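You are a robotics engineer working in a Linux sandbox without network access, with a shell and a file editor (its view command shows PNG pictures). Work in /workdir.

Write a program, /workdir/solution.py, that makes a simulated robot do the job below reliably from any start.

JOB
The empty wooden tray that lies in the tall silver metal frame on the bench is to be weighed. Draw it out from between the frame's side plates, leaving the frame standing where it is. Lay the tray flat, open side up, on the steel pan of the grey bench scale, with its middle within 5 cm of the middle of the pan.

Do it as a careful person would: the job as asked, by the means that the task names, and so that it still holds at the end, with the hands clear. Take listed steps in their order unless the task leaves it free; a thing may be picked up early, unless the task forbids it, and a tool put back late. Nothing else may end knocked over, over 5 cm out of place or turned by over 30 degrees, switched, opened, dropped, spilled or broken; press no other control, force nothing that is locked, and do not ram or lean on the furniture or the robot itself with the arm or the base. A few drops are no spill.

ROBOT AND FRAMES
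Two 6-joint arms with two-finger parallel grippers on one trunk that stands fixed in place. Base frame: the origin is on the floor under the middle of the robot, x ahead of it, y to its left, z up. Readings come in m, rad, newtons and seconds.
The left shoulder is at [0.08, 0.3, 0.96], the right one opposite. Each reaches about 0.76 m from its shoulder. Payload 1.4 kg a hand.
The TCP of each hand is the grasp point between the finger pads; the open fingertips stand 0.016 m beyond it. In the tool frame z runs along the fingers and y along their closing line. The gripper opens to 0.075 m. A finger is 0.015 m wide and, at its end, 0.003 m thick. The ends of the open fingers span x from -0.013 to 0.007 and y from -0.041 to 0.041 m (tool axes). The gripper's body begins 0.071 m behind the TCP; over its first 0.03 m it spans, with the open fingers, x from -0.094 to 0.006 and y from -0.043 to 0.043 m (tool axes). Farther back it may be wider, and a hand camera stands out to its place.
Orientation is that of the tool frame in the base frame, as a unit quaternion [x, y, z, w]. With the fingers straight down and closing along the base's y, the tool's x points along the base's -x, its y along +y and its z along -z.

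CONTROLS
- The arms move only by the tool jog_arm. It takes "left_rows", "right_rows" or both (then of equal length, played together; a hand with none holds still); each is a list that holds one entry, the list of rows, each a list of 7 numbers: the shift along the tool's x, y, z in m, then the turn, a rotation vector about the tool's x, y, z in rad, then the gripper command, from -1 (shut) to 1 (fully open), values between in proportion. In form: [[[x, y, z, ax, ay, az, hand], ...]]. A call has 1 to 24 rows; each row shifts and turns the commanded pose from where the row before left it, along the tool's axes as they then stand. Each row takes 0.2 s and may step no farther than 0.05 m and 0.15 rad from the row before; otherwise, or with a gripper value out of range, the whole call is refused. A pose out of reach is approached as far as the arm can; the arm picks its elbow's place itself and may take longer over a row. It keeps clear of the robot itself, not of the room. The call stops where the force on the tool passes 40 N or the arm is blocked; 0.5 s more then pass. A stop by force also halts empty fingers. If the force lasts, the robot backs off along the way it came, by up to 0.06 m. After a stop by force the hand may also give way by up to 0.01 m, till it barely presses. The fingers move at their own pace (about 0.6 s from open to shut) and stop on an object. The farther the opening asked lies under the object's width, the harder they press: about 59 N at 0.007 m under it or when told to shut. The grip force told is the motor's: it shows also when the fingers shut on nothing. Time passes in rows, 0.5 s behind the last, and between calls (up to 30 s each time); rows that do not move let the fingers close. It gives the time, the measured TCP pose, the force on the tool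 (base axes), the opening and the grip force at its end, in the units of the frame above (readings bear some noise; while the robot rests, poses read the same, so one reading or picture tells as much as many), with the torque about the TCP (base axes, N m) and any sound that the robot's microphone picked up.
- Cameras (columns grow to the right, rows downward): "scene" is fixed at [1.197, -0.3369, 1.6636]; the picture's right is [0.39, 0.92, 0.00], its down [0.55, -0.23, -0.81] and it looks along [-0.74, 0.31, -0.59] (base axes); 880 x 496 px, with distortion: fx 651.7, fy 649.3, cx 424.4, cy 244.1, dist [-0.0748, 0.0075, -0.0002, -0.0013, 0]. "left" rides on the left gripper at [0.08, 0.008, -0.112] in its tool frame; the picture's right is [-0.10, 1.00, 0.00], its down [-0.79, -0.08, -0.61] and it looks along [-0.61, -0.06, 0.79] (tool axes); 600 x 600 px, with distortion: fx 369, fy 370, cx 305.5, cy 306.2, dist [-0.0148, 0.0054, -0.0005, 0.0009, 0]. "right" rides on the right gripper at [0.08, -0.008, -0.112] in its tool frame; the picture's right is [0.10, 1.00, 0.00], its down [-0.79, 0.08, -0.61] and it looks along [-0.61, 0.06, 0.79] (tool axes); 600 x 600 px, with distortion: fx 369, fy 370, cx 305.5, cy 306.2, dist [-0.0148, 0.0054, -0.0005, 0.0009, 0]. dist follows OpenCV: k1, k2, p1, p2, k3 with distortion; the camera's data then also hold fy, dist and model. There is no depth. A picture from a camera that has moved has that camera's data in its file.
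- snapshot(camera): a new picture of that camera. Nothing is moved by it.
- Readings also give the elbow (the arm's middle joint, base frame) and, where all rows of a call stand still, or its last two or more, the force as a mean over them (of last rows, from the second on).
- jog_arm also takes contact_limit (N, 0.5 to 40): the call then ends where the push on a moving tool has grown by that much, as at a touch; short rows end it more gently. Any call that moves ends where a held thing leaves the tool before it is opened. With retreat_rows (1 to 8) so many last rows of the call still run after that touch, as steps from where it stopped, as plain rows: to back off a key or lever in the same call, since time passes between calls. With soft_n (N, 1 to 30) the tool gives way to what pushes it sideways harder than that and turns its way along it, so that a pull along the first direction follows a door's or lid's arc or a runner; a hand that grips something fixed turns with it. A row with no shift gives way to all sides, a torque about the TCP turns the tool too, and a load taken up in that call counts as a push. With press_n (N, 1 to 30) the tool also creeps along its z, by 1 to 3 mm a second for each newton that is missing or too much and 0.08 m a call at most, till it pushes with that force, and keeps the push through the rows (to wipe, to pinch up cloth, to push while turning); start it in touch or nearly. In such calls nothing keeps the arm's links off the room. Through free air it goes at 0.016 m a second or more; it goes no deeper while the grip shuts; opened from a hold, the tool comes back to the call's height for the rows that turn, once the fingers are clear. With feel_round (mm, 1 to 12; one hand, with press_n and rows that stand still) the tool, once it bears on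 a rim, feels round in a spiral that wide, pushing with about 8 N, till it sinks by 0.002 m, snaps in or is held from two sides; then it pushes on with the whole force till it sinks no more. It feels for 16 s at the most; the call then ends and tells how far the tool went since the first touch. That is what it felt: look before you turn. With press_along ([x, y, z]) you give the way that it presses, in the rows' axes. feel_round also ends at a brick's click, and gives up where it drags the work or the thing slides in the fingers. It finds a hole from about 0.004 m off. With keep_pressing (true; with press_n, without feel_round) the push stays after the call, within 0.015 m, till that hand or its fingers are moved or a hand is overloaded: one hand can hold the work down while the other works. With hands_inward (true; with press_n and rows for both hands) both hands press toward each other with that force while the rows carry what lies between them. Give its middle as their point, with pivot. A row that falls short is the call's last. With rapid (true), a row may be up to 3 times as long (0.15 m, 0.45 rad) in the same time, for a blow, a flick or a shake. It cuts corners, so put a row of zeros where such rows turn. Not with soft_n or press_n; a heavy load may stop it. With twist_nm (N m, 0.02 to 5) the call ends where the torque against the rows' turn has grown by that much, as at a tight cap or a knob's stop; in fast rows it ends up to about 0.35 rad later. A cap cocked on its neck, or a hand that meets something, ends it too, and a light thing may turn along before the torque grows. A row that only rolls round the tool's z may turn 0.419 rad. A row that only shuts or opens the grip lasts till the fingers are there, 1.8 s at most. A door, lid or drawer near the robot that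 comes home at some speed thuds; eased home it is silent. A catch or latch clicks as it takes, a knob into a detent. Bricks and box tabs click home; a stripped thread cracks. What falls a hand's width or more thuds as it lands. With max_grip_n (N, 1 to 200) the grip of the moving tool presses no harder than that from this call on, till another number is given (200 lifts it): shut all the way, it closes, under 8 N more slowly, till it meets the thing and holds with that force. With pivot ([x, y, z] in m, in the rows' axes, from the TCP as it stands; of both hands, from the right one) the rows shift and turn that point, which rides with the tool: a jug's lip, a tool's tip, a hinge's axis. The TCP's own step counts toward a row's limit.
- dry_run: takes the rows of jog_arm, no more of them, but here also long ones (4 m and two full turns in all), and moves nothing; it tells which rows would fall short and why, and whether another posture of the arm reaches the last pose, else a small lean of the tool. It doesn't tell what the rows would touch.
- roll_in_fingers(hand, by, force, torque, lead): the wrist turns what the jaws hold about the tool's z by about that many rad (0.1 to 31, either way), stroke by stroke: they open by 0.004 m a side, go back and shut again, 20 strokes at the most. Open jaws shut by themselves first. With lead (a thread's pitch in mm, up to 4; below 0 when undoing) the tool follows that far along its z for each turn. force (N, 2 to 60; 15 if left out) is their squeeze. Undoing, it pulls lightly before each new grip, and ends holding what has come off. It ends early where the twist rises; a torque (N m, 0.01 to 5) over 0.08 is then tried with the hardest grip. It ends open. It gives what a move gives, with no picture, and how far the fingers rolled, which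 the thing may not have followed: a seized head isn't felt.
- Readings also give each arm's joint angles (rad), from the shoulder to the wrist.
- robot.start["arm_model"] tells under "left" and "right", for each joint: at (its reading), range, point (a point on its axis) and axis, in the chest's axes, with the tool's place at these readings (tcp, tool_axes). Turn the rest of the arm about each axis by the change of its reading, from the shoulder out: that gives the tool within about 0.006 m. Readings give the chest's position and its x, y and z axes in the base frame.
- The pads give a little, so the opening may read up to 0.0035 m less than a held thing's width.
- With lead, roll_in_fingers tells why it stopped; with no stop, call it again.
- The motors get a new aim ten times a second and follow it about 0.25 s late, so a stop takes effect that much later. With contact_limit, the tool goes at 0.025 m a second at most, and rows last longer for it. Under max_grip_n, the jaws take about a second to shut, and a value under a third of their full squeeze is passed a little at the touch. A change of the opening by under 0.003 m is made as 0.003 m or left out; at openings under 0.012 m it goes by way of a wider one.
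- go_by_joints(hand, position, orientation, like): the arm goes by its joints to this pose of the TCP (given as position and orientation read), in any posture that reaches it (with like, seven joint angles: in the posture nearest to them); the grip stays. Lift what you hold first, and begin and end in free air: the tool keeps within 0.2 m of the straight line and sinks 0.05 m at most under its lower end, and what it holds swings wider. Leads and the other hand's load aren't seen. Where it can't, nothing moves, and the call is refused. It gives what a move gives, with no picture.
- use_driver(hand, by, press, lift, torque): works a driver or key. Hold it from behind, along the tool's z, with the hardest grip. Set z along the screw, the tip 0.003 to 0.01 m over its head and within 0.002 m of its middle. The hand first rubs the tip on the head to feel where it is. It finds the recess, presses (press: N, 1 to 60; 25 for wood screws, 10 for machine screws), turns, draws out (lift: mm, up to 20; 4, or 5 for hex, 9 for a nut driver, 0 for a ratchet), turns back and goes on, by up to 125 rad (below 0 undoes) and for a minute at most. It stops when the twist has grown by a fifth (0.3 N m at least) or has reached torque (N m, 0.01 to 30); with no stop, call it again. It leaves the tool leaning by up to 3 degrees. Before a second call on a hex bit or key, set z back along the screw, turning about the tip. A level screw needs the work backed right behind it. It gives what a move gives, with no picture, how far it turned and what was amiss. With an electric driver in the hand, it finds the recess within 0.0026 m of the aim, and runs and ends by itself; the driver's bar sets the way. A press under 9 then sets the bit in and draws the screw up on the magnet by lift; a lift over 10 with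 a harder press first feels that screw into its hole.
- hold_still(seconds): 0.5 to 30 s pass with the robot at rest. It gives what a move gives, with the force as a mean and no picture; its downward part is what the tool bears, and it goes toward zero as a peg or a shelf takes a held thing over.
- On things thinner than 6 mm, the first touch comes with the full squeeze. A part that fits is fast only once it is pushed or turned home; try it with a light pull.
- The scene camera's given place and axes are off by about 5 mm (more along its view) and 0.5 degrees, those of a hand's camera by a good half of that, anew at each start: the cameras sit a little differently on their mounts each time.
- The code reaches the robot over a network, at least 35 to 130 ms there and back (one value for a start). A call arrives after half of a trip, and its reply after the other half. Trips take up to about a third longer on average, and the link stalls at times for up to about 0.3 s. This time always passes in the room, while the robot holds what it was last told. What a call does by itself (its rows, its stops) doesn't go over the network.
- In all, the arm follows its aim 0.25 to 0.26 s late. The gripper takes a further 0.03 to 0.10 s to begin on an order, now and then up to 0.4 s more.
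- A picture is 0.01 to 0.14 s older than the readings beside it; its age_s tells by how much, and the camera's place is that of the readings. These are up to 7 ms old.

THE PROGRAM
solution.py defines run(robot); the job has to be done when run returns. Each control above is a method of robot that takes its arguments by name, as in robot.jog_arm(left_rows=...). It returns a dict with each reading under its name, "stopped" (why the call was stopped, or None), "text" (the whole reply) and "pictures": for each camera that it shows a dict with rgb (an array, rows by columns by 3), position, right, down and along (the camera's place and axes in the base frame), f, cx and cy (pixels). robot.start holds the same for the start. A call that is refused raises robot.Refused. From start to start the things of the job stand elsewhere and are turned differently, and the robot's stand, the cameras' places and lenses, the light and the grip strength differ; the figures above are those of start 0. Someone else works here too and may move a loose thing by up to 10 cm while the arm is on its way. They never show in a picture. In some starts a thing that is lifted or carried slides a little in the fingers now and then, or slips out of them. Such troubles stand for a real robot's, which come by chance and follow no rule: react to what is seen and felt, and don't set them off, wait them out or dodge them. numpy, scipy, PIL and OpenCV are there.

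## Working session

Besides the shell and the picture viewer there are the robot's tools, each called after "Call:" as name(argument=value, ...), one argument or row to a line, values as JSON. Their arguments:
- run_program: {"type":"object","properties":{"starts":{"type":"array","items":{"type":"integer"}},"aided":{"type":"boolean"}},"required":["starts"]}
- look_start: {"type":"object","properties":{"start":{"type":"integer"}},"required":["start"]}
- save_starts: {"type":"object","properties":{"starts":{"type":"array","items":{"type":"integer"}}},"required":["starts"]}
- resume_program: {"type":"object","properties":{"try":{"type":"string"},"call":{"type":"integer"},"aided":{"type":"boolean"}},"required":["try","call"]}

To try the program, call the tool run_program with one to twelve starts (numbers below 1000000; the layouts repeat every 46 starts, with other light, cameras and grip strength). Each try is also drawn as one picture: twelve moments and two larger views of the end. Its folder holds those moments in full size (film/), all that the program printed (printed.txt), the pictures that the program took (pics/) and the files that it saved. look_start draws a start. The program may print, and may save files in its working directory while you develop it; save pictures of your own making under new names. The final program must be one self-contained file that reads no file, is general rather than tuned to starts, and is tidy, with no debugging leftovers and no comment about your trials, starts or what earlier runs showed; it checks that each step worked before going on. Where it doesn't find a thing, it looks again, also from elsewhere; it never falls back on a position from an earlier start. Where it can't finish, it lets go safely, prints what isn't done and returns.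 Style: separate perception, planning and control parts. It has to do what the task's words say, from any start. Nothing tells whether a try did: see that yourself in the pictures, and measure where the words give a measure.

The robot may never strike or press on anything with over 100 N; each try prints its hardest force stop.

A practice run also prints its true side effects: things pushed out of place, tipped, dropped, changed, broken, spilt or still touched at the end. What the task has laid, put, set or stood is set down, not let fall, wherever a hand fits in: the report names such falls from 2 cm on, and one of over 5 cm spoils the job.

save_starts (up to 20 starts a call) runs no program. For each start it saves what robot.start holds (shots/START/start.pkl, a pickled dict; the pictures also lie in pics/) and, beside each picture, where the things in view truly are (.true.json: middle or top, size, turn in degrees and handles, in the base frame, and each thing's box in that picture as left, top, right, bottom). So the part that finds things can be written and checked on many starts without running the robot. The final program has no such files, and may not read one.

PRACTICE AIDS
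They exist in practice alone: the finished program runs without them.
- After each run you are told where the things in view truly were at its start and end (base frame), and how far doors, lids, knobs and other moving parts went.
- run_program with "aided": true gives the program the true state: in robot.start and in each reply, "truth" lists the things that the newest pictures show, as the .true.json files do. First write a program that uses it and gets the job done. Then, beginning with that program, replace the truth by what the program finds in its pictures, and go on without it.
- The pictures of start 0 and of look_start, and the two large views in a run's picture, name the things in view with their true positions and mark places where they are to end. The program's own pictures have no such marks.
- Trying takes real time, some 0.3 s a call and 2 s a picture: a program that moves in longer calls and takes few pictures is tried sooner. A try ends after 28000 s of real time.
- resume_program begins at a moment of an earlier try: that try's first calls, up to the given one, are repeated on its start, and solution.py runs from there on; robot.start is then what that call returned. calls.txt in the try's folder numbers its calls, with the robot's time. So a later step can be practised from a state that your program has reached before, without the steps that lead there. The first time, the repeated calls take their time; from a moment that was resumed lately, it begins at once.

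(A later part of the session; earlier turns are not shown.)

```bash
cd /workdir/dev; cat parts/a_geom.py parts/b_perc.py
```

```text
"""Draw the empty tray out of the metal frame and lay it on the pan of the bench scale.

Parts: geometry (poses and the shapes of the things), perception (model edges fitted to the
pictures), planning (arm kinematics, clearances, choice of grasp), control (one class for each
hand) and the job, which puts them together and checks each step.
"""
import collections
import itertools

import cv2
import numpy as np
from scipy.spatial import ConvexHull
from scipy.spatial.transform import Rotation

# ======================================================================================
# Geometry
# ======================================================================================

BENCH_TOP = 0.88
TRAY_HALF = np.array([0.125, 0.073, 0.0135])
TRAY_WALL = 0.005
LEDGE_HEIGHT = 0.004           # the frame's ledges hold the tray this far over the bench
FRAME_HALF = np.array([0.066, 0.082])
FRAME_HEIGHT = 0.33
PAN_HALF = np.array([0.143, 0.123])
PAN_HEIGHT = 0.105
FINGERS_DOWN = np.diag([-1.0, 1.0, -1.0])


def turn(vector):
    """Rotation matrix of a rotation vector."""
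    return cv2.Rodrigues(np.asarray(vector, float))[0]


def turn_vector(matrix):
    return Rotation.from_matrix(matrix).as_rotvec()


def pose(position=(0, 0, 0), rotation=None):
    matrix = np.eye(4)
    matrix[:3, 3] = position
    if rotation is not None:
        matrix[:3, :3] = rotation
    return matrix


def flat_pose(x, y, z, yaw):
    return pose((x, y, z), turn((0, 0, yaw)))


def inverse(matrix):
    return pose(-matrix[:3, :3].T @ matrix[:3, 3], matrix[:3, :3].T)


def apply(matrix, points):
    return np.asarray(points, float) @ matrix[:3, :3].T + matrix[:3, 3]


def shifted(matrix, shift):
    return pose(matrix[:3, 3] + shift, matrix[:3, :3])


def yaw_of(matrix):
    return float(np.arctan2(matrix[1, 0], matrix[0, 0]))


def tilt_of(matrix):
    return float(np.arccos(np.clip(matrix[2, 2], -1, 1)))


def gap_between(first, second):
    """Distance and angle between two poses."""
    return (float(np.linalg.norm(second[:3, 3] - first[:3, 3])),
            float(np.linalg.norm(turn_vector(second[:3, :3] @ first[:3, :3].T))))


def blend(first, second, part):
    """The pose that lies this part of the straight way from one pose to another."""
    swing = turn_vector(second[:3, :3] @ first[:3, :3].T)
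    return pose(first[:3, 3] + part * (second[:3, 3] - first[:3, 3]), turn(part * swing) @ first[:3, :3])


class Solid:
    """A convex body, known by its faces and its edges."""

    def __init__(self, corners):
        self.corners = np.asarray(corners, float)
        self.planes = np.unique(ConvexHull(self.corners).equations.round(7), axis=0)
        self.edges = list(self._edges())

    def _edges(self):
        """Each edge as its two ends and the normals of the two faces that meet in it."""
        on_face = np.abs(self.corners @ self.planes[:, :3].T + self.planes[:, 3]) < 1e-5
        for i, j in itertools.combinations(range(len(self.corners)), 2):
            faces = np.flatnonzero(on_face[i] & on_face[j])
            if len(faces) == 2:
                yield self.corners[i], self.corners[j], self.planes[faces[0], :3], self.planes[faces[1], :3]

    def distance(self, points):
        """How far points lie outside (a lower bound near the edges); below 0 inside."""
        return (points @ self.planes[:, :3].T + self.planes[:, 3]).max(axis=-1)

    def hides(self, eye, points, grown):
        """Which points lie behind this body, grown by a margin, as seen from the eye."""
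        at_eye = self.planes[:, :3] @ eye + self.planes[:, 3] - grown
        rate = (points - eye) @ self.planes[:, :3].T
        crossing = -at_eye / np.where(np.abs(rate) < 1e-12, 1e-12, rate)
        enters = np.where(rate <= -1e-12, crossing, 0.0).max(axis=1)
        leaves = np.where(rate > -1e-12, crossing, 1.0).min(axis=1)
        return np.maximum(enters, 0.0) < np.minimum(leaves, 1.0)


def box(xs, ys, zs):
    return Solid(list(itertools.product(xs, ys, zs)))


def column(middle, radius, zs):
    return Solid([(middle[0] + radius * np.cos(angle), middle[1] + radius * np.sin(angle), z)
                  for angle in np.arange(12) * np.pi / 6 for z in zs])


def tray_solids():
    """Walls and ribbed floor, about the tray's middle, x along its length."""
    a, b, h = TRAY_HALF
    solids = [box((-a, a), (-b, b), (-h, -0.004))]
    for s in (1, -1):
        solids.append(box((-a, a), (s * b, s * (b - TRAY_WALL)), (-h, h)))
        solids.append(box((s * a, s * (a - TRAY_WALL)), (-b, b), (-h, h)))
    return solids


def frame_solids():
    """Head, side plates and their tapered flanges, about the middle of the foot, x along the slot."""
    a, b = FRAME_HALF
    solids = [box((-0.032, 0.032), (-0.046, 0.046), (0.277, FRAME_HEIGHT))]
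    for s in (1, -1):
        solids.append(box((-0.04, 0.04), (s * 0.061, s * b), (0.275, FRAME_HEIGHT)))
        solids.append(box((-a, a), (s * (b - 0.005), s * b), (0.0, 0.273)))
        for e in (1, -1):
            outline = ((b, 0.03), (b - 0.005, 0.03), (b - 0.046, 0.273), (b, 0.273))
            solids.append(Solid([(e * x, s * y, z) for x in (a - 0.004, a) for y, z in outline]))
    return solids


def scale_solids():
    """Pan, housing, display and its round post, about the middle of the pan's top, x toward the post."""
    a, b = PAN_HALF
    profile = ((-0.231, -0.09), (-0.231, -0.066), (-0.147, -0.016), (0.15, -0.016), (0.15, -0.09))
    return [box((-a, a), (-b, b), (-0.009, 0.0)),
            Solid([(x, y, z) for x, z in profile for y in (-0.12, 0.12)]),
            box((0.156, 0.186), (-0.088, 0.088), (0.159, 0.251)),
            column((0.172, 0.0), 0.014, (-0.09, 0.159))]


def gripper_solids(opening):
    """Body and flared fingers in the tool frame."""
    solids = [box((-0.094, 0.006), (-0.043, 0.043), (-0.16, -0.071))]
    for s in (1, -1):
        sections = (((-0.008, 0.007), 0.003, 0.016), ((-0.019, 0.008), 0.006, 0.0), ((-0.052, 0.011), 0.022, -0.05))
        solids.append(Solid([(x, s * (opening / 2 + y), z) for xs, thick, z in sections
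                             for x in xs for y in (0, thick)]))
        solids.append(box((-0.088, 0.011), (s * opening / 2, s * (opening / 2 + 0.023)), (-0.072, -0.052)))
    return solids


TRAY, FRAME, SCALE = tray_solids(), frame_solids(), scale_solids()
SCALE_SCREEN = box((0.153, 0.156), (-0.076, 0.076), (0.172, 0.242))
FRAME_BLOCK = box(*[(-h, h) for h in FRAME_HALF], (0.0, FRAME_HEIGHT))


# ======================================================================================
# Perception
# ======================================================================================

WOOD_OUTLINE, RIM_CREASE, ANY_EDGE = 0, 1, 2

# A fitted place, the share of its marks that lie on an edge, and how many more do so than by chance.
Found = collections.namedtuple("Found", "place share evidence")
# Where the things are: poses in the base frame, None for what has not been found.
Layout = collections.namedtuple("Layout", "frame scale tray")


def strongest(fits):
    return max(fits, key=lambda found: found.evidence)


class Picture:
    """A picture without its lens distortion, with maps of brightness and of wood colour."""

    def __init__(self, data):
        self.focal = np.array([data["f"], data.get("fy", data["f"])], float)
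        self.centre = np.array([data["cx"], data["cy"]], float)
        lens = np.array([[self.focal[0], 0, self.centre[0]], [0, self.focal[1], self.centre[1]], [0, 0, 1]])
        rgb = np.asarray(data["rgb"], np.float32)
        self.height, self.width = rgb.shape[:2]
        maps = cv2.initUndistortRectifyMap(lens, np.asarray(data.get("dist", np.zeros(5)), float), None, lens,
                                           (self.width, self.height), cv2.CV_32FC1)
        rgb = cv2.GaussianBlur(cv2.remap(rgb, *maps, cv2.INTER_LINEAR, borderMode=cv2.BORDER_REPLICATE), (0, 0), 0.8)
        self.pose = pose(data["position"], Rotation.from_matrix(
            np.array([data["right"], data["down"], data["along"]], float).T).as_matrix())
        self.rgb = self._balanced(rgb)
        self.light = np.log(self.rgb.mean(axis=2) + 12.0)
        self.wood = self._wood_colour(self.rgb)

    @staticmethod
    def _balanced(rgb):
        """The picture with its grey surfaces made neutral and of middle brightness."""
        some = rgb[::4, ::4].reshape(-1, 3) + 1.0
        level = some.mean(axis=1)
        some = some[(level > np.percentile(level, 35)) & (level < 235)]
        warmth = np.log(some[:, 0] / some[:, 2])
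        grey = np.median(some[warmth < np.percentile(warmth, 20) + 0.2], axis=0)
        return (rgb * (115.0 / grey)).astype(np.float32)

    @staticmethod
    def _wood_colour(rgb):
        """0 to 1: orange-brown, as against grey, yellow tape and red or orange paint."""
        red, green, blue = np.log(rgb + 4.0).transpose(2, 0, 1)
        warmth = red - blue
        hue = (red - green) / np.maximum(warmth, 0.3)
        return (np.clip((warmth - 0.18) / 0.42, 0, 1) * np.clip((hue - 0.14) / 0.1, 0, 1)
                * np.clip((0.72 - hue) / 0.1, 0, 1)).astype(np.float32)

    def project(self, points):
        """Pixels of points given in the camera's axes."""
        return points[..., :2] / np.maximum(points[..., 2:], 0.02) * self.focal + self.centre

    def shows(self, pixels, border=4):
        return ((pixels[..., 0] > border) & (pixels[..., 0] < self.width - 1 - border)
                & (pixels[..., 1] > border) & (pixels[..., 1] < self.height - 1 - border))

    def edge_maps(self, kind, slack):
        """For 16 directions, 0 to 1: a step up that way within about `slack` pixels."""
        source, full = (self.wood, 0.1) if kind == WOOD_OUTLINE else (self.light, 0.035)
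        source = cv2.GaussianBlur(source, (0, 0), 0.8)
        gx, gy = (cv2.Sobel(source, cv2.CV_32F, *order) / 8 for order in ((1, 0), (0, 1)))
        disc = cv2.getStructuringElement(cv2.MORPH_ELLIPSE, (2 * slack + 1, 2 * slack + 1))
        maps = []
        for angle in np.arange(16) * np.pi / 8:
            c, s = float(np.cos(angle)), float(np.sin(angle))
            step = gx * c + gy * s
            step = np.abs(step) if kind == ANY_EDGE else step
            step = np.clip((step - 1.8 * np.abs(gy * c - gx * s)) / full, 0, 1)
            maps.append(cv2.GaussianBlur(cv2.dilate(step, disc), (0, 0), 0.3 + 0.6 * slack))
        maps = np.array(maps)
        return maps - 0.5 * maps.mean(axis=0)


def lookup(image, pixels):
    flat = pixels.reshape(len(pixels), -1, 2).astype(np.float32)
    return cv2.remap(image, flat[..., 0], flat[..., 1], cv2.INTER_LINEAR,
                     borderMode=cv2.BORDER_REPLICATE).reshape(pixels.shape[:-1])


class Marks:
    """Points on a thing's edges: place, edge direction, the way to the bright or wooden side, kind."""

    def __init__(self, lines, spacing):
        rows = [np.r_[a + t * (b - a), (b - a) / np.linalg.norm(b - a), inward, kind]
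                for a, b, inward, kind in lines
                for n in [max(2, int(round(np.linalg.norm(b - a) / spacing)))]
                for t in (np.arange(n) + 0.5) / n]
        self.table = np.array(rows).reshape(-1, 10)

    points = property(lambda self: self.table[:, :3])
    kinds = property(lambda self: self.table[:, 9].astype(int))

    def keep(self, chosen):
        self.table = self.table[chosen]
        return self

    def in_picture(self, picture, seen_as):
        """Pixels and unit normals (to the bright or wooden side) for a pose in the camera's axes."""
        here, along, inward = (picture.project(apply(seen_as, self.points + 1e-3 * step))
                               for step in (0.0, self.table[:, 3:6], self.table[:, 6:9]))
        normal = (along - here)[:, ::-1] * (1, -1)
        normal /= np.linalg.norm(normal, axis=1, keepdims=True) + 1e-12
        return here, normal * np.where((normal * (inward - here)).sum(axis=1) < 0, -1, 1)[:, None]


def hidden(solids, place, eye, points, grown):
    """Which points (base frame) the solids of a thing at this place hide from the eye."""
    back = inverse(place)
    eye, points = apply(back, eye), apply(back, points)
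    return np.any([solid.hides(eye, points, grown) for solid in solids], axis=0)


def tray_lines(eye):
    """The tray's outline and the creases beside its bright rim, for an eye given in its own axes."""
    lines, up = [], np.array([0, 0, 1.0])
    for a, b, one, two in box(*[(-h, h) for h in TRAY_HALF]).edges:
        facing = [normal @ (eye - a) > 0 for normal in (one, two)]
        if facing[0] != facing[1]:
            lines.append((a, b, -(one + two), WOOD_OUTLINE))
        elif facing[0] and max(one[2], two[2]) > 0.5:
            lines.append((a, b, up - one - two, RIM_CREASE))
    for a, b, one, two in box(*[(-h, h) for h in TRAY_HALF - (TRAY_WALL, TRAY_WALL, 0)]).edges:
        outward = one + two - up
        if max(one[2], two[2]) > 0.5 and eye[2] > a[2] and outward @ (eye - a) < -0.02:
            lines.append((a, b, outward, RIM_CREASE))
    return lines


def solid_lines(solids, eye, outline_only=False):
    """The longer edges of solids that are turned toward the eye."""
    return [(a, b, -(one + two), ANY_EDGE) for solid in solids for a, b, one, two in solid.edges
            for facing in [int(one @ (eye - a) > 0) + int(two @ (eye - a) > 0)]
            if np.linalg.norm(b - a) > 0.025 and (facing == 1 or facing == 2 and not outline_only)]


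def scale_lines(eye):
    return solid_lines(SCALE[:3], eye) + solid_lines([SCALE[3], SCALE_SCREEN], eye, outline_only=True)


class Model:
    """What a thing should look like from a given place."""

    def __init__(self, solids, lines, spacing, kind, spread):
        self.solids, self.lines, self.spacing, self.kind, self.spread = solids, lines, spacing, kind, spread

    def marks(self, place, camera, others=(), coarseness=1.0):
        """The marks in view; others are (solids, place, margin) of things that may hide them."""
        eye = camera[:3, 3]
        marks = Marks(self.lines(apply(inverse(place), eye)), self.spacing * coarseness)
        points = apply(place, marks.points)
        covered = hidden(self.solids, place, eye, points, -0.0004)
        for solids, where, margin in others:
            covered |= hidden(solids, where, eye, points, margin)
        return marks.keep(~covered)


LEVEL_SPREAD = (0.03, 0.03, 0.003, 0.008, 0.008, 0.15)
TRAY_MODEL = Model(TRAY, tray_lines, 0.005, WOOD_OUTLINE, LEVEL_SPREAD)
FRAME_MODEL = Model(FRAME, lambda eye: solid_lines(FRAME, eye), 0.012, ANY_EDGE, LEVEL_SPREAD)
SCALE_MODEL = Model(SCALE, scale_lines, 0.012, ANY_EDGE, (0.03, 0.03, 0.004, 0.008, 0.02, 0.15))


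def edge_scores(picture, maps, marks, seen_as, trials):
    """Sum of the edge evidence at the marks for each of many poses near `seen_as` (camera axes)."""
    _, normals = marks.in_picture(picture, seen_as)
    direction = np.round(np.arctan2(normals[:, 1], normals[:, 0]) / (np.pi / 8)).astype(int) % 16
    trials = trials.astype(np.float32)
    points = marks.points.astype(np.float32) @ trials[:, :3, :3].transpose(0, 2, 1) + trials[:, None, :3, 3]
    pixels = picture.project(points)
    inside = picture.shows(pixels, 2)
    column, row = (np.where(inside, pixels[..., k] + 0.5, 0).astype(np.int32) for k in (0, 1))
    total = np.zeros(len(trials))
    for kind, evidence in maps.items():
        chosen = marks.kinds == kind
        total += (evidence[direction[chosen], row[:, chosen], column[:, chosen]] * inside[:, chosen]).sum(axis=1)
    return total


def find_steps(picture, pixels, normals, kinds, reach):
    """For each mark, how far along its normal the likeliest step lies, and how clear that is (0 to 1)."""
    offsets = np.arange(-reach - 1, reach + 1.01, 0.5)
    tangents = normals[:, ::-1] * (1, -1)
    grid = (pixels[:, None, None] + offsets[None, :, None, None] * normals[:, None, None]
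            + np.array([-2.0, 0.0, 2.0])[None, None, :, None] * tangents[:, None, None])
    light, wood = (lookup(image, grid).mean(axis=2) for image in (picture.light, picture.wood))
    light, wood = ((profile[:, 4:] - profile[:, :-4]) / 2 for profile in (light, wood))
    offsets = offsets[2:-2]
    kinds = kinds[:, None]
    strength = np.where(kinds == WOOD_OUTLINE, np.maximum(wood, 0) / 0.12,
                        np.where(kinds == RIM_CREASE, np.maximum(light, 0), np.abs(light)) / 0.05)
    peak = np.zeros_like(strength, bool)
    peak[:, 1:-1] = (strength[:, 1:-1] >= strength[:, :-2]) & (strength[:, 1:-1] > strength[:, 2:])
    best = (np.minimum(strength, 1.3) * peak * np.exp(-0.5 * (offsets / (0.8 * reach)) ** 2)).argmax(axis=1)
    best = np.clip(best, 1, len(offsets) - 2)
    left, middle, right = (strength[np.arange(len(best)), best + k] for k in (-1, 0, 1))
    refine = np.clip(0.5 * (left - right) / np.minimum(left - 2 * middle + right, -1e-6), -0.5, 0.5)
    clear = np.clip((middle - 0.2) / 0.6, 0, 1) * peak[np.arange(len(best)), best]
    return offsets[best] + 0.5 * refine, clear


def fit(picture, model, place, camera, spread, others=(), start=None, about=None, reaches=(8, 5, 3, 3, 2)):
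    """Move a thing till its edges lie on those of the picture.

    `place` is where it is expected, `spread` how sure that is (m and rad, base axes, turns about
    the point `about`), `start` where to begin. Returns the place, the share of the marks that
    found their edge, and how many did.
    """
    about = place[:3, 3] if about is None else about
    to_camera = inverse(camera)

    def moved(change):
        rotation = turn(change[3:])
        return pose(about + change[:3] - rotation @ about, rotation) @ place

    change = np.zeros(6)
    if start is not None:
        step = start @ inverse(place)
        change = np.r_[apply(step, about) - about, turn_vector(step[:3, :3])]
    stiffness = np.diag(1.0 / np.asarray(spread, float) ** 2)
    for reach in reaches:
        now = moved(change)
        marks = model.marks(now, camera, others(now) if callable(others) else others)
        pixels, normals = marks.in_picture(picture, to_camera @ now)
        inside = picture.shows(pixels) & (apply(to_camera @ now, marks.points)[:, 2] > 0.03)
        if inside.sum() < 12:
            return Found(now, 0.0, 0.0)
        marks, pixels, normals = marks.keep(inside), pixels[inside], normals[inside]
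        offsets, clear = find_steps(picture, pixels, normals, marks.kinds, reach)
        goals = (pixels * normals).sum(axis=1) + offsets

        def misses(trial):
            return (picture.project(apply(to_camera @ moved(trial), marks.points)) * normals).sum(axis=1) - goals

        slopes = np.array([(misses(change + 1e-5 * unit) - misses(change)) / 1e-5 for unit in np.eye(6)]).T
        for _ in range(5):
            miss = misses(change)
            weights = clear / (1 + (miss / (0.4 * reach)) ** 2) ** 2 / 2.0 ** 2
            change = change - np.linalg.solve(slopes.T @ (slopes * weights[:, None]) + stiffness,
                                              slopes.T @ (weights * miss) + stiffness @ change)
    pixels, normals = marks.in_picture(picture, to_camera @ moved(change))
    agreed = []
    for aside in (0, -11, -7, 7, 11):
        offsets, clear = find_steps(picture, pixels + aside * normals, normals, marks.kinds, 2)
        agreed.append(clear * (np.abs(offsets) < 1.3))
    return Found(moved(change), float(agreed[0].mean()), float((agreed[0] - np.mean(agreed[1:], axis=0)).sum()))


def search_flat(picture, model, height, xs, ys, yaws, others, count):
    """The best few separate places for a thing standing level, by a sweep over a grid."""
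    to_camera, maps = inverse(picture.pose), {model.kind: picture.edge_maps(model.kind, 2)}
    scores = np.zeros((len(xs), len(ys), len(yaws)))
    patches = [np.array_split(np.arange(len(axis)), max(1, int(np.ptp(axis) / 0.25))) for axis in (xs, ys)]
    for rows, columns, k in itertools.product(*patches, range(len(yaws))):
        place = flat_pose(xs[rows].mean(), ys[columns].mean(), height, yaws[k])
        marks = model.marks(place, picture.pose, others, coarseness=2.0)
        trials = np.tile(place, (len(rows) * len(columns), 1, 1))
        trials[:, :2, 3] = list(itertools.product(xs[rows], ys[columns]))
        patch = edge_scores(picture, maps, marks, to_camera @ place, to_camera @ trials)
        scores[rows[0]:rows[-1] + 1, columns[0]:columns[-1] + 1, k] = patch.reshape(len(rows), len(columns))
    places = []
    for _ in range(count):
        i, j, k = np.unravel_index(scores.argmax(), scores.shape)
        places.append(flat_pose(xs[i], ys[j], height, yaws[k]))
        scores[np.ix_(np.abs(xs - xs[i]) < 0.02, np.abs(ys - ys[j]) < 0.02, np.abs(yaws - yaws[k]) < 0.2)] = -np.inf
    return places


def fit_flat(picture, model, place, others):
    return fit(picture, model, place, picture.pose, model.spread, others, reaches=(6, 4, 3, 2))


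def locate_flat(picture, model, middle, extent, others, count=6):
    """The best fit of a level thing within an extent (x, y, yaw) either side of a pose."""
    x, y, height = middle[:3, 3]
    xs, ys, yaws = (centre + step * np.arange(-round(size / step), round(size / step) + 1) for centre, size, step
                    in zip((x, y, yaw_of(middle)), extent, (0.01, 0.01, np.radians(5))))
    best = strongest(fit_flat(picture, model, place, others)
                     for place in search_flat(picture, model, height, xs, ys, yaws, others, count))
    for dx, dy, yaw in np.random.default_rng(0).normal(size=(10, 3)) * (0.008, 0.008, 0.04):
        place = flat_pose(best.place[0, 3] + dx, best.place[1, 3] + dy, height, yaw_of(best.place) + yaw)
        best = strongest([best, fit_flat(picture, model, place, others)])
    return best


def locate_near(picture, model, place, spread, about, others, tries=5):
    """The best fit, free in all six ways, of a wooden thing that is expected near a place."""
    random, spread = np.random.default_rng(0), np.asarray(spread, float)
    to_camera = inverse(picture.pose)
    all_maps = {slack: {WOOD_OUTLINE: picture.edge_maps(WOOD_OUTLINE, slack)} for slack in (7, 3)}

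    def places(changes):
        steps = np.tile(np.eye(4), (len(changes), 1, 1))
        steps[:, :3, :3] = Rotation.from_rotvec(changes[:, 3:]).as_matrix()
        steps[:, :3, 3] = about + changes[:, :3] - steps[:, :3, :3] @ about
        return steps @ place

    def ranked(changes, slack, near):
        marks = model.marks(near, picture.pose, others(near), coarseness=1.5)
        scores = edge_scores(picture, all_maps[slack], marks, to_camera @ near, to_camera @ places(changes))
        return changes[np.argsort(0.5 * ((changes / spread) ** 2).sum(axis=1) - scores)]

    fits = []
    for change in ranked(random.normal(size=(6000, 6)) * spread * 1.2, 7, place)[:tries]:
        for scatter, slack in ((0.4, 7), (0.25, 3), (0.12, 3)):
            nearby = np.r_[[change], change + random.normal(size=(700, 6)) * spread * scatter]
            change = ranked(nearby, slack, places(change[None])[0])[0]
        fits.append(fit(picture, model, place, picture.pose, spread, others, places(change[None])[0], about))
    return strongest(fits)


def levelled(place, height):
    return flat_pose(place[0, 3], place[1, 3], height, yaw_of(place))


def wood_cover(picture, place, others):
    """How much of the tray's top, as far as it is in view, has the colour of wood."""
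    points = apply(place, list(itertools.product(np.linspace(-0.11, 0.11, 12), np.linspace(-0.06, 0.06, 7), [0.008])))
    pixels = picture.project(apply(inverse(picture.pose), points))
    seen = picture.shows(pixels)
    for solids, where, margin in others:
        seen &= ~hidden(solids, where, picture.pose[:3, 3], points, margin)
    return float(lookup(picture.wood, pixels[seen]).mean()) if seen.sum() > 5 else 0.0


class Watch:
    """Keeps track of the frame, the scale and the tray in pictures that show the bench."""

    def __init__(self):
        self.frame = self.scale = self.tray = None
        self.other_wood = None

    @property
    def layout(self):
        """The places as last seen; a tray in the slot tells the frame's line better than its own edges."""
        frame = None if self.frame is None else levelled(self.frame, BENCH_TOP)
        scale = None if self.scale is None else levelled(self.scale, BENCH_TOP + PAN_HEIGHT)
        if frame is not None and self.tray is not None and abs(self.tray[:3, 0] @ frame[:3, 0]) > 0.95:
            along, aside, _ = apply(inverse(self.tray), frame[:3, 3])
            if abs(along) < 0.1 and abs(aside) < 0.025:
                frame = levelled(self.tray @ pose((along, 0, 0)), BENCH_TOP)
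        if frame is not None and frame[0, 0] < 0:
            frame = frame @ flat_pose(0, 0, 0, np.pi)
        return Layout(frame, scale, self.tray)

    def _standing(self, picture, model, height, last, others, widely):
        """A thing that stands level: where it last stood, near there, or else anywhere on the bench."""
        if last is not None:
            same = fit_flat(picture, model, levelled(last, height), others)
            near = locate_flat(picture, model, levelled(last, height), (0.12, 0.12, 0.35), others, 4)
            found = same if same.evidence > 0.75 * near.evidence else near
            if found.share > 0.42 and found.evidence > 35:
                return found.place
        for swing in (0.7, np.pi) if widely else ():
            found = locate_flat(picture, model, pose((0.62, 0.05, height)), (0.33, 0.65, swing), others, 8)
            if found.share > 0.42 and found.evidence > 70:
                return found.place
        return None

    def _in_the_way(self, frame=None, scale=None):
        return ([(frame, self.frame, 0.002)] if frame and self.frame is not None else []) + (
            [(scale, self.scale, 0.002)] if scale and self.scale is not None else [])

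    def find_frame(self, picture, others, widely=False):
        place = self._standing(picture, FRAME_MODEL, BENCH_TOP, self.frame, others + self._in_the_way(scale=SCALE),
                               widely)
        self.frame = self.frame if place is None else place
        return place is not None

    def find_scale(self, picture, others, widely=False):
        place = self._standing(picture, SCALE_MODEL, BENCH_TOP + PAN_HEIGHT, self.scale,
                               others + self._in_the_way(frame=[FRAME_BLOCK]), widely)
        self.scale = self.scale if place is None else place
        return place is not None

    def find_tray(self, picture, others):
        """The tray lying level in the frame, on the pan, or on the bench near where it was last."""
        others = others + self._in_the_way(frame=FRAME, scale=SCALE)
        searches = [(self.frame, LEDGE_HEIGHT, (0.12, 0.03, 0.17)), (self.scale, PAN_HEIGHT, (0.12, 0.12, np.pi / 2))]
        if self.tray is not None:
            searches.append((self.tray, 0.0, (0.15, 0.15, np.pi / 2)))
        fits = []
        for place, support, extent in searches:
            height = BENCH_TOP + support + TRAY_HALF[2]
            found = locate_flat(picture, TRAY_MODEL, levelled(place, height), extent, others, 4)
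            print("   tray fit", found.place[:3, 3].round(3), round(found.share, 2), round(found.evidence), round(wood_cover(picture, found.place, others), 2))  # DEBUG
            if found.share > 0.4 and found.evidence > 30 and wood_cover(picture, found.place, others) > 0.4:
                fits.append(found._replace(place=levelled(found.place, height)))
        if not fits:
            return False
        self.tray = max(fits, key=lambda found: found.share).place
        in_frame = apply(inverse(self.frame), self.tray[:3, 3])
        if abs(in_frame[0]) < FRAME_HALF[0] + TRAY_HALF[0] / 2 and abs(in_frame[1]) < 0.03:
            self.tray = levelled(self.tray, BENCH_TOP + LEDGE_HEIGHT + TRAY_HALF[2])
        return True

    def survey(self, picture, others):
        """Look for all three things; tells whether all were found."""
        standing = [self.find_frame(picture, others, widely=True), self.find_scale(picture, others, widely=True)]
        return all(standing) and self.find_tray(picture, others)


def sight_tray(picture, tool, opening, grip, spread, around=()):
    """The tool's pose in the tray's frame, from the hand's camera; None if the tray isn't near the expected one.

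    `around` lists solids, with their poses in the tray's frame, that may hide parts of it.
    """
    def others(place):
        return [(gripper_solids(opening), tool, 0.002)] + [(solids, place @ where, 0.002) for solids, where in around]

    found = locate_near(picture, TRAY_MODEL, tool @ inverse(grip), np.repeat(spread, 3), tool[:3, 3], others)
    print("   sight", round(found.share, 2), round(found.evidence), (lambda g: ((g[:3, 3] * 1e3).round(1), np.degrees(turn_vector(g[:3, :3] @ FINGERS_DOWN.T)).round(1)))(inverse(found.place) @ tool))  # DEBUG
    sure = found.share > 0.55 and found.evidence > 50 or found.share > 0.75 and found.evidence > 20
    return inverse(found.place) @ tool if sure else None
```

```bash
cd /workdir/dev; cat parts/c_plan.py
```

```text
# ======================================================================================
# Planning
# ======================================================================================

COMFORT = 0.04                 # a clearance beyond which nothing more is gained
FRAME_GAP = 0.018              # the drawn-out tray's end is to be this far from the frame
FIRST_LIFT = 0.035
HOVER = 0.04                   # height over the pan at which carrying ends
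POST_GAP = 0.008               # the tray's aim lies this far from the pan's middle, away from the post
PITCHES = np.radians([25, 38, 49, 52, 55])
SHORTFALLS = (0.0, 0.01, 0.02, 0.035, 0.055, 0.075)
WELL_CENTRED = 0.032           # a tray farther than this from the pan's middle is taken up again

BENCH = box((0.27, 1.5), (-1.5, 1.5), (0.6, BENCH_TOP))
STAND = box((-0.15, 0.155), (-0.43, 0.43), (0.6, 0.855))
MAST = box((-0.09, -0.026), (-0.032, 0.032), (0.85, 1.8))
TRAY_BLOCK = box(*[(-h, h) for h in TRAY_HALF])

# Balls (x, y, z, radius) that cover the half-open hand with its camera, and the tray.
HAND_BALLS = np.array([(x, s * y, z, radius) for x, y, z, radius in (
    (0.0, 0.018, 0.008, 0.008), (-0.014, 0.02, -0.025, 0.017), (-0.083, 0.03, -0.058, 0.01),
    (0.0, 0.03, -0.062, 0.012), (-0.079, 0.03, -0.088, 0.015), (-0.009, 0.03, -0.088, 0.015),
    (-0.044, 0.012, -0.105, 0.04), (0.04, 0.006, -0.125, 0.014), (0.084, 0.009, -0.123, 0.022)) for s in (1, -1)])
TRAY_BALLS = np.array([(x, y, 0.0, TRAY_HALF[2]) for i, x in enumerate(np.linspace(-0.115, 0.115, 10))
                       for j, y in enumerate(np.linspace(-0.063, 0.063, 6)) if i in (0, 9) or j in (0, 5)])

# Which hand takes the tray, the tool's pose on it, and the tray's pose on the pan in the scale's axes.
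Plan = collections.namedtuple("Plan", "side grip spot")


def tools_at(stances):
    """Tool poses for rows of (x, y, z, heading, forward pitch), the closing line lying level."""
    stances = np.asarray(stances, float).reshape(-1, 5)
    tools = np.tile(np.eye(4), (len(stances), 1, 1))
    tools[:, :3, :3] = Rotation.from_euler("ZY", stances[:, 3:] * (1, -1)).as_matrix() @ FINGERS_DOWN
    tools[:, :3, 3] = stances[:, :3]
    return tools


def stance_of(tool):
    heading = np.arctan2(-tool[0, 1], tool[1, 1])
    ahead = tool[0, 2] * np.cos(heading) + tool[1, 2] * np.sin(heading)
    return np.r_[tool[:3, 3], heading, np.arctan2(ahead, -tool[2, 2])]


def dot(first, second):
    return (first * second).sum(axis=-1)


def carried(places, balls):
    """Balls given in a thing's own axes, for each of its poses."""
    middles = balls[:, :3] @ places[:, :3, :3].transpose(0, 2, 1) + places[:, None, :3, 3]
    return np.concatenate([middles, np.broadcast_to(balls[:, 3:], middles.shape[:2] + (1,))], axis=2)


def gap_to_solids(balls, solids, place=np.eye(4)):
    middles = apply(inverse(place), balls[..., :3])
    return np.min([(solid.distance(middles) - balls[..., 3]).min(axis=1) for solid in solids], axis=0)


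def gap_to_rod(balls, one_end, other_end, radius):
    one_end, span = (np.reshape(v, (-1, 1, 3)) for v in (one_end, other_end - one_end))
    offsets = balls[..., :3] - one_end
    part = np.clip(dot(offsets, span) / dot(span, span), 0, 1)
    return (np.linalg.norm(offsets - part[..., None] * span, axis=2) - balls[..., 3]).min(axis=1) - radius


class Arm:
    """Closed-form kinematics of a turret, three hinges in its upright plane and two wrist joints."""

    def __init__(self, start, side):
        model, moving = start["arm_model"][side], [0, 1, 3, 4, 5, 6]
        chest = pose(start["chest position"], np.array(start["chest axes"], float).T)
        points = apply(chest, model["point"])[moving]
        axes = np.array(model["axis"])[moving] @ chest[:3, :3].T
        tool = chest @ pose(model["tcp"], np.array(model["tool_axes"], float).T)
        wrist = points[5] + axes[5] * dot(axes[5], points[4] - points[5])
        self.turret = np.r_[points[0, :2], points[1, 2]]
        self.lengths = np.linalg.norm(np.diff([self.turret, *points[1:4], wrist], axis=0), axis=1)
        self.wrist = apply(inverse(tool), wrist)
        self.ranges = np.array(model["range"])[moving] - np.array(model["at"])[moving, None]
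        self.first_angles, own_axes, _, _ = self._solve(tool[None])
        self.signs = np.sign(dot(own_axes[0], axes))
        outward = np.sign(self.turret[1]) * np.radians(50)
        self.rest = tools_at([*(self.turret + turn((0, 0, outward)) @ (0.29, 0, 0.11)), outward, np.radians(25)])[0]

    def _solve(self, tools):
        """Angles and axes of the joints, (shoulder, elbow, knuckle, wrist), and the reach to spare."""
        offset, upper, fore, link = self.lengths
        fingers = tools[:, :3, 2]
        wrist = tools[:, :3, :3] @ self.wrist + tools[:, :3, 3]
        azimuth = np.arctan2(wrist[:, 1] - self.turret[1], wrist[:, 0] - self.turret[0])
        ahead = np.stack([np.cos(azimuth), np.sin(azimuth), 0 * azimuth], axis=1)
        up = np.broadcast_to([0, 0, 1.0], ahead.shape)
        across = np.cross(up, ahead)

        def lean(vectors):
            return np.arctan2(dot(vectors, ahead), vectors[:, 2])

        def leaning(angles):
            return np.sin(angles)[:, None] * ahead + np.cos(angles)[:, None] * up

        shoulder = self.turret + offset * ahead
        knuckle = wrist - link * leaning(lean(fingers))
        span = np.linalg.norm(knuckle - shoulder, axis=1)
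        first = lean(knuckle - shoulder) - np.arccos(np.clip(
            (upper ** 2 + span ** 2 - fore ** 2) / (2 * upper * span), -1, 1))
        elbow = shoulder + upper * leaning(first)
        second, third = lean(knuckle - elbow), lean(fingers)
        swing_axis = np.cross(leaning(third), across)
        angles = [azimuth, first, second - first, third - second, np.arcsin(np.clip(dot(fingers, across), -1, 1)),
                  np.arctan2(dot(tools[:, :3, 1], swing_axis), -dot(tools[:, :3, 0], swing_axis))]
        return (np.stack(angles, axis=1), np.stack([up, across, across, across, swing_axis, fingers], axis=1),
                (shoulder, elbow, knuckle, wrist), upper + fore - span)

    def posture(self, tools):
        """The joints' room (as metres), the reach to spare, the arm's four corners and its balls."""
        angles, axes, corners, reach = self._solve(tools)
        change = self.signs * ((angles - self.first_angles + np.pi) % (2 * np.pi) - np.pi)
        play = np.minimum(change - self.ranges[:, 0], self.ranges[:, 1] - change).min(axis=1)
        _, elbow, knuckle, wrist = corners
        middles = [elbow, (2 * elbow + knuckle) / 3, (elbow + 2 * knuckle) / 3, knuckle,
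                   wrist + 0.035 * axes[:, 4], wrist - 0.035 * axes[:, 4]]
        radii = np.broadcast_to(np.array([0.05, 0.035, 0.035, 0.045, 0.04, 0.04])[:, None], (len(tools), 6, 1))
        return 0.2 * play, reach, corners, np.concatenate([np.stack(middles, axis=1), radii], axis=2)

    def solids(self, tool):
        """The links as rough solids in the base frame, to tell what they hide from a camera."""
        corners = [corner[0] for corner in self._solve(tool[None])[2]] + [apply(tool, (-0.044, 0, -0.1))]
        star = 0.05 * np.r_[np.eye(3), -np.eye(3)]
        return [Solid(np.r_[a + star, b + star]) for a, b in zip(corners, corners[1:])]


def crowding(room):
    """0 where all clearances are comfortable, 1 for each that is used up, far more beyond that."""
    return (np.maximum(1 - room / COMFORT, 0) ** 2 + 40 * np.maximum(-room / COMFORT, 0)).sum(axis=-1)


def grip_choices():
    """Tool poses in the tray's frame that pinch a wall at its rim, the hand leaning along the wall."""
    stances = []
    for quarter, side, pitch in itertools.product(range(4), (1, -1), PITCHES):
        length, width = TRAY_HALF[:2] if quarter % 2 == 0 else TRAY_HALF[1::-1]
        rear = -length + max(0.021, TRAY_WALL + 0.016 * np.tan(pitch))
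        for along in (rear, rear / 2, 0.0):
            point = turn((0, 0, quarter * np.pi / 2)) @ (along, side * (width - TRAY_WALL / 2), TRAY_HALF[2] - 0.004)
            stances.append([*point, quarter * np.pi / 2, pitch])
    return tools_at(stances)


def backed_off(tool, back, up):
    """A tool pose moved against its heading and upward."""
    heading = stance_of(tool)[3]
    return shifted(tool, (-back * np.cos(heading), -back * np.sin(heading), up))


def way_in(grasp):
    """Poses from which the hand looks at the tray, from far to near."""
    return [backed_off(grasp, 0.07, 0.08), backed_off(grasp, 0.012, 0.036)]


def way_clear(grasp):
    return [backed_off(grasp, 0.004, 0.035), backed_off(grasp, 0.05, 0.06)]


def draw_out(layout):
    """The shift that takes the tray out of the frame toward the robot; none if it lies outside."""
    corners = apply(inverse(layout.frame) @ layout.tray, TRAY_BLOCK.corners)
    low, high = corners.min(axis=0), corners.max(axis=0)
    if abs(low[1] + high[1]) / 2 > FRAME_HALF[1] or low[0] > FRAME_HALF[0]:
        return np.zeros(3)
    return -layout.frame[:3, 0] * max(0.0, high[0] + FRAME_HALF[0] + FRAME_GAP)


def hovering(tool):
    """Where carrying ends, for a tool that is to set the tray down at this pose."""
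    return backed_off(tool, 0.025, HOVER)


def alike(plan, other):
    return plan.side == other.side and gap_between(plan.grip, other.grip)[0] < 0.02


class Planner:
    """Chooses hand, grip and routes by the room that they leave to the things and to the robot."""

    def __init__(self, start):
        self.arms = {side: Arm(start, side) for side in ("left", "right")}
        self.random = np.random.default_rng(0)

    def room(self, side, tools, layout, grip=None, free=True):
        """Clearances, one row for each tool pose.

        With a grip the tray rides with the tool. Unless `free`, the hand is at the tray and the
        tray is at what bears it, so those gaps don't count.
        """
        play, reach, (shoulder, elbow, _, _), arm = self.arms[side].posture(tools)
        hand = carried(tools, HAND_BALLS)
        tray = hand[:, :0] if grip is None else carried(tools @ inverse(grip), TRAY_BALLS)
        outer = np.concatenate([hand, tray, arm[:, 4:]], axis=1)
        loose = np.concatenate([hand, arm] + [tray] * free, axis=1)
        gaps = [play, 2 * (reach - 0.005), gap_to_rod(outer, shoulder, elbow, 0.047), gap_to_solids(outer, [MAST]),
                gap_to_solids(outer, [STAND]), gap_to_solids(loose[:, 2:], [BENCH])]
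        for name, other in self.arms.items():
            top = 0.0 if name == side else 0.3
            gaps.append(gap_to_rod(outer, other.turret - (0, 0, 0.11), other.turret + (0, 0, top), 0.055))
        if layout.frame is not None:
            gaps.append(gap_to_solids(loose, [FRAME_BLOCK], layout.frame))
        if layout.scale is not None:
            gaps.append(gap_to_solids(loose, SCALE[:2], layout.scale))
            gaps.append(gap_to_solids(np.concatenate([loose, tray], axis=1), SCALE[2:], layout.scale))
        if layout.tray is not None and grip is None and free:
            gaps.append(gap_to_solids(loose, [TRAY_BLOCK], layout.tray))
        return np.stack(gaps, axis=1)

    def route(self, side, start, goal, layout, grip=None):
        """A short and roomy way between two tool poses: its poses, its cost and its least clearance."""
        ends = np.array([stance_of(start), stance_of(goal)])
        weights = np.array([1, 1, 1, 0.15, 0.15 if grip is None else 0.5])
        scatter = np.array([0.09, 0.09, 0.05, 0.5, 0.25 if grip is None else 0.04])
        knots, steps = np.linspace(0, 1, 5), np.linspace(0, 1, 33)
        between = np.array([np.interp(steps, knots, unit) for unit in np.eye(5)]).T
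        bends = np.sin(np.pi * np.outer(knots, [1, 2, 3])) / [1, 2, 3]

        def judged(routes):
            stances = between @ routes
            room = self.room(side, tools_at(stances), layout, grip).reshape(len(routes), len(steps), -1)
            lengths = np.linalg.norm(np.diff(stances, axis=1) * weights, axis=2)
            crowded = crowding(room)
            costs = (lengths * (1 + 2 * (crowded[:, 1:] + crowded[:, :-1]))).sum(axis=1)
            return costs + 0.05 * crowded[:, 1:-1].max(axis=1), room[:, 1:-1].min(axis=(1, 2))

        best = (ends[0] + np.outer(knots, ends[1] - ends[0]))[None]
        costs, least = judged(best)
        for size in np.geomspace(1.0, 0.08, 12) if least[0] < COMFORT else ():
            changes = bends @ self.random.normal(size=(60, 3, 5)) * scatter * size
            tried = best[self.random.integers(len(best), size=len(changes))] + changes
            best, costs, least = (np.concatenate(pair) for pair in zip((best, costs, least), (tried, *judged(tried))))
            best, costs, least = (values[np.argsort(costs)[:5]] for values in (best, costs, least))
        return list(tools_at(best[0, 1:-1])) + [goal], float(costs[0]), float(least[0])

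    def pickup_cost(self, side, grip, layout):
        grasp, shift = layout.tray @ grip, draw_out(layout)
        if grasp[2, 2] > -0.3:
            return np.inf
        drawn = [shifted(grasp, part * shift) for part in np.linspace(0, 1, 5)]
        drawn.append(shifted(drawn[-1], (0, 0, FIRST_LIFT)))
        room = np.r_[self.room(side, np.array(way_in(grasp)), layout, free=False),
                     self.room(side, np.array(drawn), layout, grip, free=False)]
        return crowding(room.min(axis=0)) if room.min() > -0.004 else np.inf

    def best_spot(self, side, grip, layout):
        """The cost and the pose (scale's axes) of the best place on the pan: central, square and in easy reach."""
        toward_arm = apply(inverse(layout.scale), self.arms[side].turret)[:2]
        toward_arm /= np.linalg.norm(toward_arm)
        shorts, yaws = np.array(list(itertools.product(SHORTFALLS, np.radians(np.arange(-180, 180, 10))))).T
        middles = (-POST_GAP, 0) + np.outer(shorts, toward_arm)
        spots = np.array([flat_pose(x, y, TRAY_HALF[2], yaw) for (x, y), yaw in zip(middles, yaws)])
        tools = np.array([(tool, hovering(tool)) for tool in layout.scale @ spots @ grip]).reshape(-1, 4, 4)
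        room = self.room(side, tools, layout, grip, free=False).reshape(len(spots), 2, -1).min(axis=1)
        turned = np.abs((yaws + yaw_of(layout.scale) - yaw_of(layout.tray) + np.pi) % (2 * np.pi) - np.pi)
        off_centre = np.linalg.norm(middles, axis=1)
        costs = (crowding(room) + 0.3 * np.abs(np.sin(2 * yaws)) + 0.2 * np.abs(np.sin(yaws)) + 0.2 * turned
                 + 20 * off_centre + 0.6 * (off_centre > WELL_CENTRED - 0.005) + 100 * (room.min(axis=1) < -0.002))
        return costs.min(), spots[costs.argmin()]

    def choose(self, layout, shunned=()):
        """The best plan to bring the tray to the pan, or None; plans like the shunned ones come last."""
        options = []
        for side, grip in itertools.product(self.arms, grip_choices()):
            cost = self.pickup_cost(side, grip, layout)
            if np.isfinite(cost):
                spot_cost, spot = self.best_spot(side, grip, layout)
                plan = Plan(side, grip, spot)
                cost += spot_cost + 5 * np.linalg.norm(grip[:2, 3]) + 0.5 * sum(alike(plan, old) for old in shunned)
                options.append((cost, plan))
        tried, routed = [], []
        for cost, plan in sorted(options, key=lambda option: option[0]):
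            if cost > 100 or len(routed) == 3 or any(alike(plan, other) for other in tried):
                continue
            tried.append(plan)
            lifted = shifted(layout.tray @ plan.grip, draw_out(layout) + (0, 0, FIRST_LIFT))
            _, length, least = self.route(plan.side, lifted, hovering(layout.scale @ plan.spot @ plan.grip),
                                          layout, plan.grip)
            if least > -0.003:
                routed.append((cost + length, plan))
        return min(routed, key=lambda option: option[0])[1] if routed else None
```

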